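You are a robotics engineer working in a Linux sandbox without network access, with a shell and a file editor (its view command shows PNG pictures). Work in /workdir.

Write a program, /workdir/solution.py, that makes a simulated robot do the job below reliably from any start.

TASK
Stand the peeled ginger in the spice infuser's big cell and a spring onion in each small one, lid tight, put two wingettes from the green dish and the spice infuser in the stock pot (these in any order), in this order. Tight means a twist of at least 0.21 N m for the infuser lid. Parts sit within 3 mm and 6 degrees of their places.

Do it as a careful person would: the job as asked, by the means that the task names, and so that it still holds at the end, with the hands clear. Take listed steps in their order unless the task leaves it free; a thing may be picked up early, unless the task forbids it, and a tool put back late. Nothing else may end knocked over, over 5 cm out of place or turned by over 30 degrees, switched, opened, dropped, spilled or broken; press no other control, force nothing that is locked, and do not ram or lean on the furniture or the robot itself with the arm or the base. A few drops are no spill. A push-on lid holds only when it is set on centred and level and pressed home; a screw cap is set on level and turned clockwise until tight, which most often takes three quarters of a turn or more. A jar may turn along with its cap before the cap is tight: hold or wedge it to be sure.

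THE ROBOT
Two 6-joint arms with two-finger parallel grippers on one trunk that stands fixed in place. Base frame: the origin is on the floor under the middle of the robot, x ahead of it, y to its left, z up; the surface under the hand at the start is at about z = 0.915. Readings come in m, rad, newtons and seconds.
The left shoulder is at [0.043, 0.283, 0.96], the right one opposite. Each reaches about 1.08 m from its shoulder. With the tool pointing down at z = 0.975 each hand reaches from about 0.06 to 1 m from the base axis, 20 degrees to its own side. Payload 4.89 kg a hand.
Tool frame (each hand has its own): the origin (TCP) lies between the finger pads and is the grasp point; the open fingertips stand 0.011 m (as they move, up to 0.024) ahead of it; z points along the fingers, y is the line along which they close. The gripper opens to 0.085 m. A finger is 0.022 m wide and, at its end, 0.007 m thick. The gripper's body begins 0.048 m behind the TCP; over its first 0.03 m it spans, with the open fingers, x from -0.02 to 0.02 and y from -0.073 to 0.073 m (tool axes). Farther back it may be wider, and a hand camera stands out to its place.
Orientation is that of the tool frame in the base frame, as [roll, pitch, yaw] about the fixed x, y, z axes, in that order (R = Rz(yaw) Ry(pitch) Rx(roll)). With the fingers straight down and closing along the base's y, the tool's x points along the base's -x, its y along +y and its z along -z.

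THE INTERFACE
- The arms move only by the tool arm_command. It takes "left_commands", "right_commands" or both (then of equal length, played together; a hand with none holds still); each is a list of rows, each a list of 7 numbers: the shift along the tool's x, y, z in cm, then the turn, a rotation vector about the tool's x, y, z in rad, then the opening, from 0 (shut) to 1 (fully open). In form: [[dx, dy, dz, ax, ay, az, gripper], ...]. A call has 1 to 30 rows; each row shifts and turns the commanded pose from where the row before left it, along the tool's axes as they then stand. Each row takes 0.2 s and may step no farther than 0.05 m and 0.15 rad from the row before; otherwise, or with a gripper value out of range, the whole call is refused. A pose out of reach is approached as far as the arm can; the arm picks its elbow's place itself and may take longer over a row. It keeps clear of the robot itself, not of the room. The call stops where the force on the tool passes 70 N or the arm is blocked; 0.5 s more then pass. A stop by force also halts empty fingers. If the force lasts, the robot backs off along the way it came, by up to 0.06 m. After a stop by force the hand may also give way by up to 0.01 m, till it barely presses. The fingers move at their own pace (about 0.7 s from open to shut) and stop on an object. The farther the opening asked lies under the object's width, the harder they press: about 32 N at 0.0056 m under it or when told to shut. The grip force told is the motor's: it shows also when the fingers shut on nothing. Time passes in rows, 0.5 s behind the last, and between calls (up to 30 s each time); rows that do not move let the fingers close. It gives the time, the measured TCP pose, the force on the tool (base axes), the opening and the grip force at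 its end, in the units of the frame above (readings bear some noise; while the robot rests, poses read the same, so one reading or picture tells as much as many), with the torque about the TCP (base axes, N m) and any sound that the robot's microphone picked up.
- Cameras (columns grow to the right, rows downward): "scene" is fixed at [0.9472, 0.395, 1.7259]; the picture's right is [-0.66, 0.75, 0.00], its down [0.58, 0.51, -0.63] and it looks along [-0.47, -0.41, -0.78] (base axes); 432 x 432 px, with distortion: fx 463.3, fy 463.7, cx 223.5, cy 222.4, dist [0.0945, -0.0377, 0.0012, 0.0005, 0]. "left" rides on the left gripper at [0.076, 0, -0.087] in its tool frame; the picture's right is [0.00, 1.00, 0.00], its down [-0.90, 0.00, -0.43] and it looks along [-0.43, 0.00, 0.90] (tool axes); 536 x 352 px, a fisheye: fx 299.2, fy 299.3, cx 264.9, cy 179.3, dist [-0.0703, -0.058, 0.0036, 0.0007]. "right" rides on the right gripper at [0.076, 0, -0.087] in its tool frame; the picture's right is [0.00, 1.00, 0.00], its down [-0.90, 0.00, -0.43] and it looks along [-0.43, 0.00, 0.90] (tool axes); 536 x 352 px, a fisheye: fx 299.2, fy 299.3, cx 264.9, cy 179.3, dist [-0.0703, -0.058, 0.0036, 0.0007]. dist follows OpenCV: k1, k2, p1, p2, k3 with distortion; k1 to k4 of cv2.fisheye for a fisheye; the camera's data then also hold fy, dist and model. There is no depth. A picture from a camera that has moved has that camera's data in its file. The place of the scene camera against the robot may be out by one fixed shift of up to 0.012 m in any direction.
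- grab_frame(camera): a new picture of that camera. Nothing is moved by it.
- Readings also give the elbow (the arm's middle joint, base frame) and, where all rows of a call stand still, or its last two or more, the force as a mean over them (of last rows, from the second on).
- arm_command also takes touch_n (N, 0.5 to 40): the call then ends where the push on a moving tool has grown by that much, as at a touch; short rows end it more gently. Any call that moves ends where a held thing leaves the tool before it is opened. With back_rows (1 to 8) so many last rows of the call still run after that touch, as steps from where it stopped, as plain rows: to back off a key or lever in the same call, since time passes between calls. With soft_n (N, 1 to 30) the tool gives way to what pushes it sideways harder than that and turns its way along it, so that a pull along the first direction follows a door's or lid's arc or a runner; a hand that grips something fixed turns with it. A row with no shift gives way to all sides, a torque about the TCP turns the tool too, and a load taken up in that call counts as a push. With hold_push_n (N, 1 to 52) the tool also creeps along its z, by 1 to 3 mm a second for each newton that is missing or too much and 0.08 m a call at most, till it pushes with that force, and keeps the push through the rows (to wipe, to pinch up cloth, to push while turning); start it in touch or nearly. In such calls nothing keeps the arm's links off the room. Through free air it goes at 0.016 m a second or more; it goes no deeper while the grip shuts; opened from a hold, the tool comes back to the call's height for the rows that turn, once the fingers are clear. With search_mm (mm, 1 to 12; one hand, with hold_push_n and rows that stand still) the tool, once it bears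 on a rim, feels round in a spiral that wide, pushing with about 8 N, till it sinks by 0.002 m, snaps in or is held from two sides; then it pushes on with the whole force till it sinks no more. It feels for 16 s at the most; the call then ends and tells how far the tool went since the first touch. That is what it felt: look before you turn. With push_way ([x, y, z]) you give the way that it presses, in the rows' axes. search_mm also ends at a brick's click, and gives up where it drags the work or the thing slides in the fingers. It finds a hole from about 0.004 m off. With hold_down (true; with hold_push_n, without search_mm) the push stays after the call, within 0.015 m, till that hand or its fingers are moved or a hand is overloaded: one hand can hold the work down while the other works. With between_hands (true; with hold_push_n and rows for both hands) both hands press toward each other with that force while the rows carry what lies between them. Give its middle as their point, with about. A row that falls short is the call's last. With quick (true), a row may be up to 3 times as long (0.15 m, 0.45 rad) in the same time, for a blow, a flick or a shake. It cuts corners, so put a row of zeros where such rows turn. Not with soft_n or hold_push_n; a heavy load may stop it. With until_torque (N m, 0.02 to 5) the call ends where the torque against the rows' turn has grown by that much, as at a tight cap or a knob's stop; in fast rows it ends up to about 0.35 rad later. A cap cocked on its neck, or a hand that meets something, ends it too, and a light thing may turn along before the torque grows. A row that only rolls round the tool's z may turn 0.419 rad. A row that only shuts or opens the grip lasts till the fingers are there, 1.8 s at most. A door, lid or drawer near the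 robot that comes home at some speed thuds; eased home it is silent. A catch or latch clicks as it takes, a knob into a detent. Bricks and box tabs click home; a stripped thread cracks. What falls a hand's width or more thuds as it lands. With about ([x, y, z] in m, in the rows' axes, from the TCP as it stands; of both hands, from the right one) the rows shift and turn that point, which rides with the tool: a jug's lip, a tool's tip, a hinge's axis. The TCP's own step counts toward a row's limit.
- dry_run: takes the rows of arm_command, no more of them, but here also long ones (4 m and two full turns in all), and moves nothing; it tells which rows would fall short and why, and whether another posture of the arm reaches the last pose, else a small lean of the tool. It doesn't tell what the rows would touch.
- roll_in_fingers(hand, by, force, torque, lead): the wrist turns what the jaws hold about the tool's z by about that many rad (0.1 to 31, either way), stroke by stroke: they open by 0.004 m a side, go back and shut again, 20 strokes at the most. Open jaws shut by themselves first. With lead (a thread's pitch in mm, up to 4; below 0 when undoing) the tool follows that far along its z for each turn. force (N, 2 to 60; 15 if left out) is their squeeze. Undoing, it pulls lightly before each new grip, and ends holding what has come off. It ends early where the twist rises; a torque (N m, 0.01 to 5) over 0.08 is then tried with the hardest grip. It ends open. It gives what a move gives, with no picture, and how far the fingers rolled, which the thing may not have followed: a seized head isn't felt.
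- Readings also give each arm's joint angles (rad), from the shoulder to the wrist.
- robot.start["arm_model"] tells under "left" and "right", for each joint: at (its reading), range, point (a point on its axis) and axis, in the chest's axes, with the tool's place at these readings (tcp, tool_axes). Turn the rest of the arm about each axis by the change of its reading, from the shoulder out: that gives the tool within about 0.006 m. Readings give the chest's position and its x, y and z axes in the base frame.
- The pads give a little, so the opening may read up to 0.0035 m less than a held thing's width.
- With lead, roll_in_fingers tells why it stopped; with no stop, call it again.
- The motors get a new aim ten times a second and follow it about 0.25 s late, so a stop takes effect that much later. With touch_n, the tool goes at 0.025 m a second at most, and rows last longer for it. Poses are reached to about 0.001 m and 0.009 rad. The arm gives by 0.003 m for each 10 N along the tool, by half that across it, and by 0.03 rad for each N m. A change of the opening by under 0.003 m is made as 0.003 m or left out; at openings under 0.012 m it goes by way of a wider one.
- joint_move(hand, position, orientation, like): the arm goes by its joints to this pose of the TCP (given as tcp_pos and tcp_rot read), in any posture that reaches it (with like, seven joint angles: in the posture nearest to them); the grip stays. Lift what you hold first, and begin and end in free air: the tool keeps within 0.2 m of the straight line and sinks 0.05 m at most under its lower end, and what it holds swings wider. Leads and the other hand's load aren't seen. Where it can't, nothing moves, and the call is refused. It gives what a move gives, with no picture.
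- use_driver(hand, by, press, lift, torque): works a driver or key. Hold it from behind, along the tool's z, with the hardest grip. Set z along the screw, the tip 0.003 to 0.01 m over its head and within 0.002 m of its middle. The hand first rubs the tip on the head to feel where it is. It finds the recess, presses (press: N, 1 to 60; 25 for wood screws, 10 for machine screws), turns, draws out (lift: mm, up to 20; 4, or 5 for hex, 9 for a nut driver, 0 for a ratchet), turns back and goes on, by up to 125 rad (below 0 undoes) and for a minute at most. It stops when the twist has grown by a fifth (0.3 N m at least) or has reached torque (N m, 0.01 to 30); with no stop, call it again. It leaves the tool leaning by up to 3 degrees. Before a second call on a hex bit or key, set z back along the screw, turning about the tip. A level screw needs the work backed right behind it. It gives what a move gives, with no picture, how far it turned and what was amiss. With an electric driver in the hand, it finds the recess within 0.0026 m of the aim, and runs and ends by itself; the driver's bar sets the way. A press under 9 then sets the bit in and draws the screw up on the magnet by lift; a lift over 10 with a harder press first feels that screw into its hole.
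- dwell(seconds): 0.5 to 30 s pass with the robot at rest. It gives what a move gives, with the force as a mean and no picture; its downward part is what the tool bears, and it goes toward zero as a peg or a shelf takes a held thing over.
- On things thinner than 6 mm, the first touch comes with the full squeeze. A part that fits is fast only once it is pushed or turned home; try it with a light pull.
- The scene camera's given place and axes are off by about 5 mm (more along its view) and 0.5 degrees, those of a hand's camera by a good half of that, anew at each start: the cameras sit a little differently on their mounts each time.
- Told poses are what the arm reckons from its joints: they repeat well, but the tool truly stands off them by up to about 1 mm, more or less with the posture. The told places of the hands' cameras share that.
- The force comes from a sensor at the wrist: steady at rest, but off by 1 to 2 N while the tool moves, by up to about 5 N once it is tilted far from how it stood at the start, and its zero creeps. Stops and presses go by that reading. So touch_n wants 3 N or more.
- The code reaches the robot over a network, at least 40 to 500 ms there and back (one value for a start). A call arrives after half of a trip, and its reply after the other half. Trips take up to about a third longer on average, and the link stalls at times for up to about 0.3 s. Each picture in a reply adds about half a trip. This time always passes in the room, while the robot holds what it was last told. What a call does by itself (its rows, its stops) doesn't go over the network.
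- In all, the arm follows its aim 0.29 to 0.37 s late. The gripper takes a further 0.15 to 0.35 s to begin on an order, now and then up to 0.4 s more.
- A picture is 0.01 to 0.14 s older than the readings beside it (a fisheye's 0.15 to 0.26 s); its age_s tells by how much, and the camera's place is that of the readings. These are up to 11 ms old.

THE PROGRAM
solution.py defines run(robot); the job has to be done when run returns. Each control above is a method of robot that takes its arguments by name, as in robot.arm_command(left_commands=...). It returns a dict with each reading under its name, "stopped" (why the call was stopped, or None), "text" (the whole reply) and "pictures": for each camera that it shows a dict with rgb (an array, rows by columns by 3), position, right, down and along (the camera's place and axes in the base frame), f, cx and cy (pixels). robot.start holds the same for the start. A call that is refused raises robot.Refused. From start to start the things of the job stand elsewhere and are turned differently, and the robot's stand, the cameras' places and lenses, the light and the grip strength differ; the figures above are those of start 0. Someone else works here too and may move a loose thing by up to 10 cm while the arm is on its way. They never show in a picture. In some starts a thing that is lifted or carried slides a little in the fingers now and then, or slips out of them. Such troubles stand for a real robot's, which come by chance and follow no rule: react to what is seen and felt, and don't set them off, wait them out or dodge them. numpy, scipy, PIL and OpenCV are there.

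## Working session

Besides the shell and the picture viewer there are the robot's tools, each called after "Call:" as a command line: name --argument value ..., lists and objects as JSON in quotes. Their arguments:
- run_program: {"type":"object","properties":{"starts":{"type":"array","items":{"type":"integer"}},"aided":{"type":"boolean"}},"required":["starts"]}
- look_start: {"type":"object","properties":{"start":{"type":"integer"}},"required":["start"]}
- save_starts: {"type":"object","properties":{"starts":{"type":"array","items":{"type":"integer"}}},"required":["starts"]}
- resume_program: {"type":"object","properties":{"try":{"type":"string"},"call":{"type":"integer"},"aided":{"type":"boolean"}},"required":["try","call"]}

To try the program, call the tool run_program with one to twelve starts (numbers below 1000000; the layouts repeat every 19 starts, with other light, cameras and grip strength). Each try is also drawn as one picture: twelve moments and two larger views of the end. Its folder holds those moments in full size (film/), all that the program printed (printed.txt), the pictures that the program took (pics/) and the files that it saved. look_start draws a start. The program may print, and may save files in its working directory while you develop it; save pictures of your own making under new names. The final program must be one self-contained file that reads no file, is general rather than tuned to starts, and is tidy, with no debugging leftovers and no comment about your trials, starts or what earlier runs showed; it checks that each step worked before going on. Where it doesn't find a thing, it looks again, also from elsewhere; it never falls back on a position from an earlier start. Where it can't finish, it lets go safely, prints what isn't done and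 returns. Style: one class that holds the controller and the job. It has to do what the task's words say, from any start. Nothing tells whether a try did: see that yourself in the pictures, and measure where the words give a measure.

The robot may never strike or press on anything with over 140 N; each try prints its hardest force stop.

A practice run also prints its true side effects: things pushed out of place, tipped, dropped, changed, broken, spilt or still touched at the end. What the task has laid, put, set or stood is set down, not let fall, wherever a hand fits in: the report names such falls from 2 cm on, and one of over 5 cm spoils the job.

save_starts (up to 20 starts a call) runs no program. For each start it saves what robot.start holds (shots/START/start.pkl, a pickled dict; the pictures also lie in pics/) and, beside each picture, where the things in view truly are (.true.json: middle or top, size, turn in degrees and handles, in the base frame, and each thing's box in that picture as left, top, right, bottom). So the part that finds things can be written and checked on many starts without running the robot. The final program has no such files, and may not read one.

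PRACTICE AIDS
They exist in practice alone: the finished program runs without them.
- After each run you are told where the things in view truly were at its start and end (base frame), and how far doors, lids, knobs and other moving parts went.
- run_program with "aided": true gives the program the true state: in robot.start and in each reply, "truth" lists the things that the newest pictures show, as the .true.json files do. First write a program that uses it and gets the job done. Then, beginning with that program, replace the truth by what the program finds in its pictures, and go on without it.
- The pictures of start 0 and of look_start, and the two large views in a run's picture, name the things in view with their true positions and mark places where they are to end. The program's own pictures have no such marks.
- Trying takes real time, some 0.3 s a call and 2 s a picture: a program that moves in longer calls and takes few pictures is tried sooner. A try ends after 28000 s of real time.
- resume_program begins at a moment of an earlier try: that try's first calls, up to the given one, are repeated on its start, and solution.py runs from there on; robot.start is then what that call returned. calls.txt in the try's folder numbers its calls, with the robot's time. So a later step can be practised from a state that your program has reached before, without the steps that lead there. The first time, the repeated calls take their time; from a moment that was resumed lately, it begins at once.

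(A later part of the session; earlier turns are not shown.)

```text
[175 524s]   choose stow_wingette right (array([ 0.8864, -0.1704,  0.9472]), (-1.0471975511965985, array([ 0.18, -0.36])), 'cost', 5.75, 'gap', 0.0112) 0.1s
[178 542s]      right ['move', 'lower_into_pot'] 28 {'touch_n': 5} off [-0.4  0.3 -0.1] z 1.0071 F [1.0, -0.8, 2.3] Mz 0.01 w 0.0324 6.7 
[179 547s]      right ['move', 'lower'] 32 {'touch_n': 4} off [-1.5  0.8 29. ] z 0.9712 F [0.0, -1.5, 3.6] Mz 0.04 w 0.0324 6.4  row 21 (right hand): the force on the tool changed by as much as
[180 548s]      right ['move', 'set_fingers'] 1 {} off [-1.3  0.7  0.5] z 0.9717 F [0.5, -1.5, 2.6] Mz 0.03 w 0.0444 0.1 
[181 553s] STEP <lambda>

start 31: the program ran to its end; ended at 1074 s after 414 calls; force stops 0; side effects: wingette was dropped, not set down; wingette was let fall 18 cm into its place; picture: runs/015_start31/film.png
truly, at the start (base frame, m): spice infuser middle [0.63, 0.045, 0.945], turned 166.0 degrees; peeled ginger piece middle [0.8, 0.155, 0.947], turned 0.0 degrees; spring onion piece middle [0.722, 0.157, 0.947], turned -90.0 degrees; spring onion piece middle [0.722, 0.107, 0.947], turned -90.0 degrees; spring onion piece middle [0.786, 0.103, 0.947], turned -90.0 degrees; infuser lid middle [0.76, 0.228, 0.937], turned -90.0 degrees; wingette middle [0.948, 0.214, 0.931], turned -87.0 degrees; stock pot top [0.876, -0.205, 0.92], turned -90.0 degrees; wingette middle [0.884, 0.214, 0.931], turned -95.0 degrees; small white board middle [0.76, 0.175, 0.919], turned -90.0 degrees
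truly, at the end (base frame, m): infuser lid middle [0.942, -0.126, 0.985], turned -163.0 degrees; wingette middle [0.891, -0.192, 0.946], turned 75.0 degrees; stock pot top [0.889, -0.188, 0.92], turned -89.0 degrees; salt canister lid middle [0.989, 0.077, 1.06], turned -28.0 degrees; red salt canister middle [0.989, 0.077, 0.989], turned -28.0 degrees; small white board middle [0.76, 0.175, 0.919], turned -90.0 degrees; stock pot middle [0.889, -0.188, 1.003], turned -89.0 degrees; green dish middle [0.916, 0.214, 0.921], turned -91.0 degrees; chicken wing middle [0.948, -0.186, 0.936]; blue ceramic salt pig middle [1.095, 0.092, 0.996], turned -90.0 degrees; black mixing paddle middle [1.165, 0.079, 1.073], turned -98.0 degrees; trivet middle [0.82, 0.39, 0.924], turned -90.0 degrees; whisk middle [1.214, 0.111, 1.049], turned -169.0 degrees; wire skimmer middle [1.221, 0.025, 1.054], turned -168.0 degrees; black utensil crock middle [1.213, 0.073, 0.992], turned -90.0 degrees; ginger root middle [1.02, 0.37, 0.929], turned -70.0 degrees
truly, parts that move: left rear knob turns from 180 (shut) to 0 (open) degrees: 180 at the start, 180 to 180 on the way, 180 at the end
0.0] Mz -0.04 w 0.0851 0.1 
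[343 928s]      right ['move', 'set_fingers'] 1 {} off [ 0.   0.  -0.4] z 1.1595 F [-0.5, -0.5, 0.9] Mz 0.02 w 0.0808 0.1 
[344 929s]      right ['move', 'rise'] 1 {} off [ 0.   0.  -0.3] z 1.1595 F [-0.6, -0.3, 0.9] Mz 0.01 w 0.0808 0.1 
[345 930s]      right ['move', 'go'] 1 {} off [-0.1  0.  -0.5] z 1.1595 F [-0.7, -0.2, 0.8] Mz 0.0 w 0.0808 0.0 
[347 933s]   spot wingette None
[349 935s]   spot wingette None
[351 938s]   spot wingette None
[353 942s]   spot wingette None
[355 945s]   spot wingette None
[357 949s]   spot wingette None
[359 952s]   spot wingette None
[362 962s]   spot wingette None
[364 966s]   spot wingette None
[366 970s]   spot wingette None
[368 975s]   spot wingette None
[371 985s]   spot wingette None
[373 989s]   spot wingette None
[375 996s]   spot wingette None
Trying again: the wingette is not to be seen.
[376 998s]      left ['move', 'set_fingers'] 1 {} off [0.1 0.2 0.1] z 1.1208 F [1.3, 0.7, 0.9] Mz -0.02 w 0.0851 0.0 
[377 999s]      left ['move', 'rise'] 1 {} off [0.1 0.1 0. ] z 1.1208 F [1.7, 0.7, 0.7] Mz -0.02 w 0.0851 0.1 
[378 1000s]      right ['move', 'set_fingers'] 1 {} off [-0.1  0.  -0.4] z 1.1595 F [-0.7, 0.0, 1.1] Mz 0.01 w 0.0847 0.0 
[379 1001s]      right ['move', 'rise'] 1 {} off [-0.1  0.  -0.3] z 1.1595 F [-0.4, 0.0, 1.3] Mz 0.01 w 0.0847 0.0 
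[380 1002s]      right ['move', 'go'] 1 {} off [-0.1  0.  -0.5] z 1.1595 F [-0.7, -0.2, 1.1] Mz 0.02 w 0.0847 0.1 
[382 1005s]   spot wingette None
[384 1007s]   spot wingette None
[386 1010s]   spot wingette None
[388 1014s]   spot wingette None
[390 1018s]   spot wingette None
[392 1021s]   spot wingette None
[394 1024s]   spot wingette None
[397 1034s]   spot wingette None
[399 1038s]   spot wingette None
[401 1042s]   spot wingette None
[403 1048s]   spot wingette None
[406 1057s]   spot wingette None
[408 1062s]   spot wingette None
[410 1068s]   spot wingette None
Trying again: the wingette is not to be seen.
[411 1070s]      left ['move', 'set_fingers'] 1 {} off [0.  0.5 0.3] z 1.121 F [0.9, 0.0, 0.8] Mz 0.02 w 0.0851 0.1 
[412 1071s]      left ['move', 'rise'] 1 {} off [0.  0.4 0.2] z 1.121 F [0.6, 0.1, 0.5] Mz 0.03 w 0.0851 0.0 
[413 1072s]      right ['move', 'set_fingers'] 1 {} off [ 0.1 -0.3  0.1] z 1.16 F [-0.2, 0.0, 1.3] Mz 0.01 w 0.0847 0.0 
[414 1074s]      right ['move', 'rise'] 1 {} off [ 0.1 -0.2  0.1] z 1.16 F [-0.1, -0.2, 1.3] Mz 0.0 w 0.0847 0.1 
Not done: putting the second wingette in the pot, drawing the hands back

start 34: the program ran to its end; ended at 505 s after 188 calls; force stops 0; side effects: none; picture: runs/015_start34/film.png
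truly, at the start (base frame, m): spice infuser middle [0.526, 0.03, 0.945], turned -27.0 degrees; peeled ginger piece middle [0.6, 0.155, 0.947], turned 0.0 degrees; spring onion piece middle [0.522, 0.157, 0.947], turned -90.0 degrees; spring onion piece middle [0.522, 0.107, 0.947], turned -90.0 degrees; spring onion piece middle [0.586, 0.103, 0.947], turned -90.0 degrees; infuser lid middle [0.501, 0.243, 0.936], turned 72.0 degrees; wingette middle [0.678, 0.218, 0.931], turned -94.0 degrees; stock pot top [0.68, -0.217, 0.92], turned -90.0 degrees; wingette middle [0.742, 0.218, 0.931], turned -86.0 degrees; small white board middle [0.56, 0.175, 0.919], turned -90.0 degrees; stock pot middle [0.68, -0.217, 1.003], turned -90.0 degrees; chicken wing middle [0.633, -0.254, 0.94]; trivet middle [0.62, 0.39, 0.924], turned -90.0 degrees
truly, at the end (base frame, m): infuser lid middle [0.726, -0.149, 0.985], turned -81.0 degrees; stock pot top [0.68, -0.217, 0.92], turned -90.0 degrees; wingette middle [0.677, -0.22, 0.931], turned -105.0 degrees; trivet middle [0.62, 0.39, 0.924], turned -90.0 degrees; chicken wing middle [0.578, -0.582, 0.937]; chicken wing middle [0.636, -0.478, 0.938]; foam meat tray middle [0.623, -0.531, 0.938], turned -97.0 degrees; soaked meat pad middle [0.622, -0.533, 0.922], its own corners [[0.566, -0.391, 0.921], [0.529, -0.647, 0.921], [0.669, -0.67, 0.928], [0.708, -0.418, 0.925]], 100% lying open; small white board middle [0.56, 0.175, 0.919], turned -90.0 degrees; top pantry drawers pan drawer middle [0.447, -0.43, 0.782], slid to 0.0 (shut 0.0, open 0.475); chicken wing middle [0.692, -0.494, 0.943]; stock pot middle [0.68, -0.217, 1.003], turned -90.0 degrees; chicken wing middle [0.655, -0.587, 0.938]; pot holder middle [0.623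, 0.618, 0.918], its own corners [[0.534, 0.711, 0.919], [0.529, 0.534, 0.918], [0.706, 0.527, 0.919], [0.712, 0.704, 0.918]], 100% lying open
truly, parts that move: top pantry drawers pan drawer slides from 0 (shut) to 475 (open) mm: 0 at the start, 0 to 0 on the way, 0 at the end; top left drawers drawer slides from 0 (shut) to 475 (open) mm: 0 at the start, 0 to 0 on the way, 0 at the end; left rear knob turns from 180 (shut) to 0 (open) degrees: 180 at the start, 180 to 180 on the way, 180 at the end
0.1] Mz 0.01 w 0.0444 0.0 
[163 422s] STEP stow_wingette
[164 428s]   choose plan_grasp left (array([0.7405, 0.2185, 0.946 ]), (-1.5009831567151235, array([0., 0.])), 'cost', 0.19, 'gap', 0.0671) 0.0s
[166 432s]   spot wingette (array([0.7405, 0.2175]), 'yaw', -86, 'tilt', 0.0, {'score': 0.8848}, 'err [-1.5 -0.5] true z 0.931 yaw -86.0 tilt 0')
[166 432s]   choose plan_grasp left (array([0.7405, 0.2175, 0.946 ]), (-1.5009831567151235, array([0., 0.])), 'cost', 0.0, 'gap', 0.0661) 0.0s
[167 437s]      left ['move', 'lower'] 20 {'touch_n': 4} off [ 0.1 -0.1 -0.4] z 0.9456 F [-0.7, -0.3, 0.0] Mz 0.01 w 0.0484 0.0 
[168 439s]      left ['move', 'set_fingers'] 1 {} off [ 0.1 -0.1 -0.1] z 0.9458 F [-0.4, -0.4, 0.8] Mz 0.01 w 0.0328 6.8 
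[168 439s]   choose set_down left (array([0.5379, 0.1346, 0.9488]), (-2.356194490192345, array([0., 0.])), 'cost', 2.35, 'gap', 0.1452) 0.0s
[170 445s]      left ['move', 'lower'] 15 {'touch_n': 3} off [0.1 0.1 6.1] z 0.9489 F [-0.1, 0.4, 0.6] Mz 0.01 w 0.0328 6.6  row 14 (left hand): the force on the tool changed by as much as 
[171 447s]      left ['move', 'set_fingers'] 1 {} off [ 0.1  0.1 -0.1] z 0.9488 F [0.1, -0.2, 0.1] Mz 0.0 w 0.0489 0.1 
[177 460s]   choose plan_grasp right (array([0.5379, 0.1346, 0.949 ]), (0.7853981633974483, array([0., 0.])), 'cost', 0.23, 'gap', 0.1046) 0.0s
[179 465s]   spot wingette (array([0.5399, 0.1386]), 'yaw', 46, 'tilt', 0.0, {'score': 0.8641}, 'err [1.9 3.6] true z 0.934 yaw -136.0 tilt 0')
[179 465s]   choose plan_grasp right (array([0.5399, 0.1386, 0.949 ]), (0.8028514559173916, array([0., 0.])), 'cost', 0.0, 'gap', 0.1059) 0.0s
[180 470s]      right ['move', 'lower'] 20 {'touch_n': 4} off [-1.3  0.4 -0.2] z 0.9488 F [-0.7, -0.7, 0.1] Mz 0.01 w 0.05 0.0 
[181 473s]      right ['move', 'set_fingers'] 1 {} off [-1.2  0.1  0.6] z 0.9495 F [-0.7, -0.5, 0.6] Mz 0.01 w 0.0323 4.9 
[181 473s]   choose stow_wingette right (array([ 0.6773, -0.2184,  0.9465]), (1.3962634015954636, array([-0., -0.])), 'cost', 2.96, 'gap', 0.0114) 0.0s
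[183 488s]      right ['move', 'lower_into_pot'] 26 {'touch_n': 5} off [0.8 0.5 0.9] z 1.0074 F [-0.9, -0.3, -0.6] Mz 0.02 w 0.0323 4.3 
[185 497s]      right ['move', 'lower'] 36 {'touch_n': 4} off [0.8 1.  5. ] z 0.9465 F [-0.7, -0.1, 0.1] Mz 0.02 w 0.0323 4.7  row 6 (right hand): the force on the tool changed by as much as 
[186 498s]      right ['move', 'set_fingers'] 1 {} off [0.5 0.8 0.1] z 0.9466 F [-1.0, -0.5, 0.0] Mz 0.02 w 0.0444 0.1 
[187 502s] STEP <lambda>
```

```bash
cd /workdir; ls; wc -l dev/p*.py; cat dev/p1_head.py
```

```text
dev
pics
runs
shots
solution.py
start0
summ.py
  305 dev/p1_head.py
  449 dev/p2_vision.py
  623 dev/p3_job.py
   59 dev/p4_dev.py
 1436 total
"""Fill the spice infuser, screw its lid tight, and put it and two wingettes in the stock pot.

The left hand works at the board and the dish. The right hand holds the infuser
against the final twist and serves the pot. Lengths are in m, angles in rad.
"""
from itertools import combinations, product
from types import SimpleNamespace as Record

import cv2
import numpy as np
from scipy import ndimage
from scipy.optimize import least_squares, minimize
from scipy.spatial.transform import Rotation

HANDS = ('left', 'right')
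WIDE_OPEN = 0.085
FULL_STRETCH = 0.805
ARM_GIVE = 0.0003  # per newton along the tool
HAND_CAMERA = np.array([0.076, 0.0, -0.087])
UP = np.array([0.0, 0.0, 1.0])

# Heights in the base frame.
COUNTER = 0.915
BOARD = COUNTER + 0.008
DISH_FLOOR = COUNTER + 0.005
DIVIDERS = COUNTER + 0.053
RIM = COUNTER + 0.059
LID_LOOSE = COUNTER + 0.054
LID_TIGHT = COUNTER + 0.051
POT_FLOOR = COUNTER + 0.005
POT_RIM = COUNTER + 0.175
CANISTER_TOP = COUNTER + 0.151
CRUISE = COUNTER + 0.135

# Each loose thing: its half widths, its height, and how far over its foot the fingertips grip.
SHAPES = {
    'ginger': Record(radii=(0.008, 0.015), height=0.049, pinch=0.041),
    'onion': Record(radii=(0.0065, 0.0065), height=0.049, pinch=0.041),
    'lid': Record(radii=(0.03, 0.03), height=0.028, pinch=0.0175),
    'infuser': Record(radii=(0.027, 0.027), height=0.06, pinch=0.036),
    'closed infuser': Record(radii=(0.03, 0.03), height=0.079, pinch=0.0685),
    'wingette': Record(radii=(0.038, 0.017), height=0.022, pinch=0.003),
}
PIECES = ('ginger', 'onion')
LID_RADIUS, SKIRT_HEIGHT, KNOB_RADIUS = 0.03, 0.0115, 0.011

# What goes in each cell, its bearing from the middle small cell, its distance from the axis.
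CELLS = [Record(kind='ginger', bearing=np.pi, out=0.0118)]
CELLS += [Record(kind='onion', bearing=turn * np.pi / 3, out=0.0164) for turn in (-1, 0, 1)]

# Colours as (warm, tint), by which the cameras' white balance is set.
COUNTER_COLOUR, BOARD_COLOUR = (0.28, 0.12), (0.16, 0.14)

# The twist in N m that the lid has to bear: the 0.21 asked for, with a margin for the sensor.
TIGHT = 0.33


# ---------------------------------------------------------------- geometry

def at(xy, z):
    return np.array([xy[0], xy[1], z], float)


def heading(angle):
    return np.array([np.cos(angle), np.sin(angle)]).T


def bearing(vector):
    return np.arctan2(vector[1], vector[0])


def gap(a, b):
    return float(np.hypot(a[0] - b[0], a[1] - b[1]))


def wrap(angle, period=2 * np.pi):
    return (angle + period / 2) % period - period / 2


def turned(vector):
    return cv2.Rodrigues(np.array(vector, float))[0]


def turn_between(first, second):
    return Rotation.from_matrix(first.T @ second).as_rotvec()


def all_round(count):
    return np.arange(count) * 2 * np.pi / count


def circle(radius, z=0.0, count=48):
    return np.c_[heading(all_round(count)) * radius, np.full(count, z)]


def grid(centre, z, half, step):
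    """Points of a level square; rows run along x and columns along y."""
    ticks = np.arange(-round(half / step), round(half / step) + 1) * step
    x, y = np.meshgrid(centre[0] + ticks, centre[1] + ticks, indexing='ij')
    return np.stack([x, y, np.full_like(x, z)], -1)


def spots(centre, half, step):
    return grid(centre, 0, half, step)[..., :2].reshape(-1, 2)


def outline(kind, count=32):
    """The lower and upper edge of a thing in its own frame, whose origin is its foot."""
    shape = SHAPES[kind]
    return np.vstack([circle(np.array(shape.radii), z, count) for z in (0, shape.height)])


def make_thing(kind, foot, axes, **more):
    """A loose thing in a pose. Seen from above, it lies within radius of the line xy +- spine."""
    points = foot + outline(kind) @ axes.T
    xy = points.mean(0)[:2]
    ways = np.linalg.svd(points[:, :2] - xy, full_matrices=False)[2]
    long, wide = ((points[:, :2] - xy) @ ways.T).max(0)
    return Record(kind=kind, foot=foot, axes=axes, yaw=bearing(axes[:, 0]), xy=xy,
                  tilt=np.arccos(np.clip(axes[2, 2], -1, 1)), top=points[:, 2].max(),
                  radius=wide, spine=ways[0] * (long - wide), **more)


def cell_place(infuser, cell):
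    return infuser.xy + heading(infuser.yaw + cell.bearing) * cell.out


# ---------------------------------------------------------------- hands and arms

def tool_axes(yaw, lean=(0.0, 0.0)):
    """Fingers down, the camera looking toward yaw, the fingertips swung toward lean."""
    return turned([lean[1], -lean[0], 0]) @ turned(UP * yaw) * [-1, 1, -1]


def yaw_and_lean(axes):
    z = axes[:, 2]
    lean = heading(bearing(z)) * np.arctan2(np.hypot(z[0], z[1]), -z[2])
    return bearing(-turned([-lean[1], lean[0], 0]) @ axes[:, 0]), lean


def fingertip(opening):
    """How far the fingertips stand ahead of the TCP."""
    return np.sqrt(0.0572 ** 2 - (opening / 2 - 0.0062) ** 2) - 0.0332


def posture(hand, position, axes):
    """The arm's azimuth, its stretch, its last joint's roll, and where its wrist joints are."""
    side = 1 if hand == 'left' else -1
    shoulder = np.array([0.06, 0.42 * side, 0.96])
    wrist = position - 0.242 * axes[:, 2] - shoulder
    azimuth = bearing(wrist) + side * np.arcsin(0.134 / max(np.hypot(*wrist[:2]), 0.14))
    across = at(heading(azimuth + np.pi / 2), 0)
    roll = np.arctan2(-across @ axes[:, 0], across @ axes[:, 1])
    joints = wrist + axes[:, :2] @ heading(roll) * 0.1 + np.outer([0, 0.067, 0.134], side * across)
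    return Record(azimuth=azimuth, stretch=np.linalg.norm(joints[-1]), roll=roll,
                  joints=shoulder + joints)


def reaches(hand, position, axes):
    arm = posture(hand, position, axes)
    return 0.22 < arm.stretch < FULL_STRETCH and abs(arm.roll) < 2.9


def within_reach(hand, position, axes):
    """The position, drawn toward the shoulder if the arm does not stretch that far."""
    for _ in range(3):
        arm = posture(hand, position, axes)
        excess = max(arm.stretch + 0.002 - FULL_STRETCH, 0)
        position = position - at(heading(arm.azimuth), 0) * 1.2 * excess
    return position


def path(hand, start, end, step):
    """Poses along a straight line, the wrist rolling the way round that its joint allows."""
    ends = []
    for position, axes in (start, end):
        arm = posture(hand, position, axes)
        yaw, lean = yaw_and_lean(axes)
        rolled = arm.azimuth + arm.roll
        ends.append(np.r_[position, rolled + wrap(yaw - rolled), lean])
    change = ends[1] - ends[0]
    count = max(np.linalg.norm(change[:3]) / step, (abs(change[3]) + np.hypot(*change[4:])) / 0.14)
    return [(x[:3], tool_axes(x[3], x[4:])) for x in np.linspace(*ends, int(count) + 2)[1:]]


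def hand_balls(opening):
    """The hand as balls (x, y, z, radius) in the tool frame."""
    tip = fingertip(opening)
    balls = [(0, 0, z, 0.044) for z in (-0.11, -0.15, -0.19, -0.24)]
    balls += [(0, 0, -0.07, 0.025), (0.083, 0, -0.1, 0.028), (0.055, 0, -0.12, 0.02)]
    for side in (-1, 1):
        balls += [(x, side * (opening / 2 + 0.004), tip - back, 0.005)
                  for x in (-0.007, 0.007) for back in (0.004, 0.018, 0.032)]
        balls += [(0, side * (opening / 2 + 0.01), tip - 0.052, 0.017),
                  (0, side * (0.033 + 0.27 * opening), -0.042, 0.019),
                  (0, side * 0.052, -0.066, 0.022), (0, side * 0.026, -0.07, 0.025)]
    return np.array(balls)


def loaded_balls(load):
    points = load.foot + outline(load.kind, 16) @ load.axes.T
    return np.vstack([hand_balls(load.width + 0.012), np.c_[points, np.zeros(32)]])


def clearances(hand, balls, position, axes, things):
    """The gap that the hand and the wrist keep from each thing; the pot is hollow."""
    points = np.vstack([position + balls[:, :3] @ axes.T, posture(hand, position, axes).joints])
    radii = np.r_[balls[:, 3], [0.05] * 3]
    gaps = [1.0]
    for thing in things:
        offsets = points[:, :2] - thing.xy
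        along = np.clip(offsets @ thing.spine / (thing.spine @ thing.spine + 1e-9), -1, 1)
        out = np.hypot(*(offsets - np.outer(along, thing.spine)).T) - thing.radius
        if thing.kind == 'pot':
            out = np.maximum(out, -0.011 - out)
        over = points[:, 2] - thing.top
        apart = np.where((out > 0) & (over > 0), np.hypot(out, over), np.maximum(out, over))
        gaps.append((apart - radii).min())
    return np.array(gaps)


def best_option(hand, options, things):
    """The cheapest of the options whose positions the arm reaches with room to spare."""
    best, least = None, np.inf
    for option in sorted(options, key=lambda option: option.cost):
        if option.cost >= least:
            break
        gaps = 1.0
        for position in option.positions:
            gaps = np.minimum(gaps, clearances(hand, option.balls, position, option.axes, things))
            cost = option.cost + 4 * np.exp(-gaps / 0.006).sum()
            if gaps.min() < 0 or cost >= least or not reaches(hand, position, option.axes):
                break
        else:
            best, least = option, cost
    return best


def grasp_of(thing, yaw, lean):
    """The grip with this yaw and lean in the thing's frame, and a place to look at it from."""
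    shape = SHAPES[thing.kind]
    by_knob = thing.kind in ('lid', 'closed infuser')
    width = 2 * (KNOB_RADIUS if by_knob else np.linalg.norm(shape.radii * heading(yaw)[::-1]))
    opening = width + (0.016 if thing.kind == 'wingette' else 0.024)
    axes = thing.axes @ tool_axes(yaw, lean)
    position = thing.foot + thing.axes[:, 2] * shape.pinch - axes[:, 2] * fingertip(width)
    corner = 0.011 * abs(axes[2, 0]) + width / 2 * abs(axes[2, 1])
    if thing.tilt > 1:
        position[2] += max(corner + 0.002 - shape.radii[0], 0)
    else:
        position[2] += 0.6 * corner
    lookout = at(position - 0.02 * axes[:, 0], thing.top + min(0.025 + shape.height, 0.06))
    return Record(thing=thing, positions=[position, lookout], axes=axes, width=width,
                  opening=opening, balls=hand_balls(opening), cost=6 * np.hypot(*lean))


def grasps(thing):
    """Ways to grip a thing. One that lies is gripped at a slant, so that it can be stood up."""
    if thing.tilt > 1:
        head = thing.foot + thing.axes[:, 2] * SHAPES[thing.kind].height
        ways_up = [thing, make_thing(thing.kind, head, thing.axes * [1, -1, -1])]
        return [grasp_of(way, 0.0, (np.pi / 4, 0.0)) for way in ways_up]
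    leans = np.linspace(-0.5, 0.5, 11)
    if thing.kind == 'wingette':
        return [grasp_of(thing, yaw, lean) for yaw in (0, np.pi)
                for lean in product(leans, 0.4 * leans)]
    yaws = (-np.pi / 2, np.pi / 2) if thing.kind == 'ginger' else all_round(24)
    return [grasp_of(thing, yaw, lean * heading(yaw)) for yaw, lean in product(yaws, leans)]


def load_of(grasp):
    """What the hand holds after that grasp, with its foot and its axes in the tool frame."""
    thing = grasp.thing
    return Record(kind=thing.kind, width=grasp.width, axes=grasp.axes.T @ thing.axes,
                  foot=(thing.foot - grasp.positions[0]) @ grasp.axes)


def placing(load, foot, yaw):
    """The tool's pose that stands the load upright with its foot there."""
    axes = turned(UP * yaw) @ load.axes.T
    return foot - axes @ load.foot, axes


def pot_options(pot, load, axes, sole, cost):
    """The cheapest places in the pot that the hand fits in with these axes.

    cost is given the sole, the load's lowest points, at each place. The positions of an option
    lead from the floor up past the meat, and from there over the rim.
    """
    balls, foot, sole = loaded_balls(load), axes @ load.foot, sole @ (axes @ load.axes).T
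    z = POT_FLOOR - foot[2] - sole[:, 2].min()
    places = spots((0, 0), 0.072, 0.003)
    places = places[np.linalg.norm(places, axis=1) < 0.083]
    inside = balls[balls[:, :3] @ axes[2] + z < POT_RIM + 0.01]
    out = np.linalg.norm(places[:, None] + (inside[:, :3] @ axes.T - foot)[:, :2], axis=2)
    places = places[(out + inside[:, 3]).max(1) < 0.114]
    costs = cost(pot.xy + places[:, None] + sole[:, :2])
    for k in np.argsort(costs)[:80:20]:
        bottom = at(pot.xy + places[k] - foot[:2], z)
        top = at(bottom[:2] - 0.3 * places[k], z + POT_RIM + 0.018 - POT_FLOOR)
        way_out = np.linspace(bottom + UP * 0.06, within_reach('right', top, axes), 5)
        yield Record(positions=[bottom, *way_out], axes=axes, balls=balls, cost=costs[k],
                     xy=pot.xy + places[k])
```

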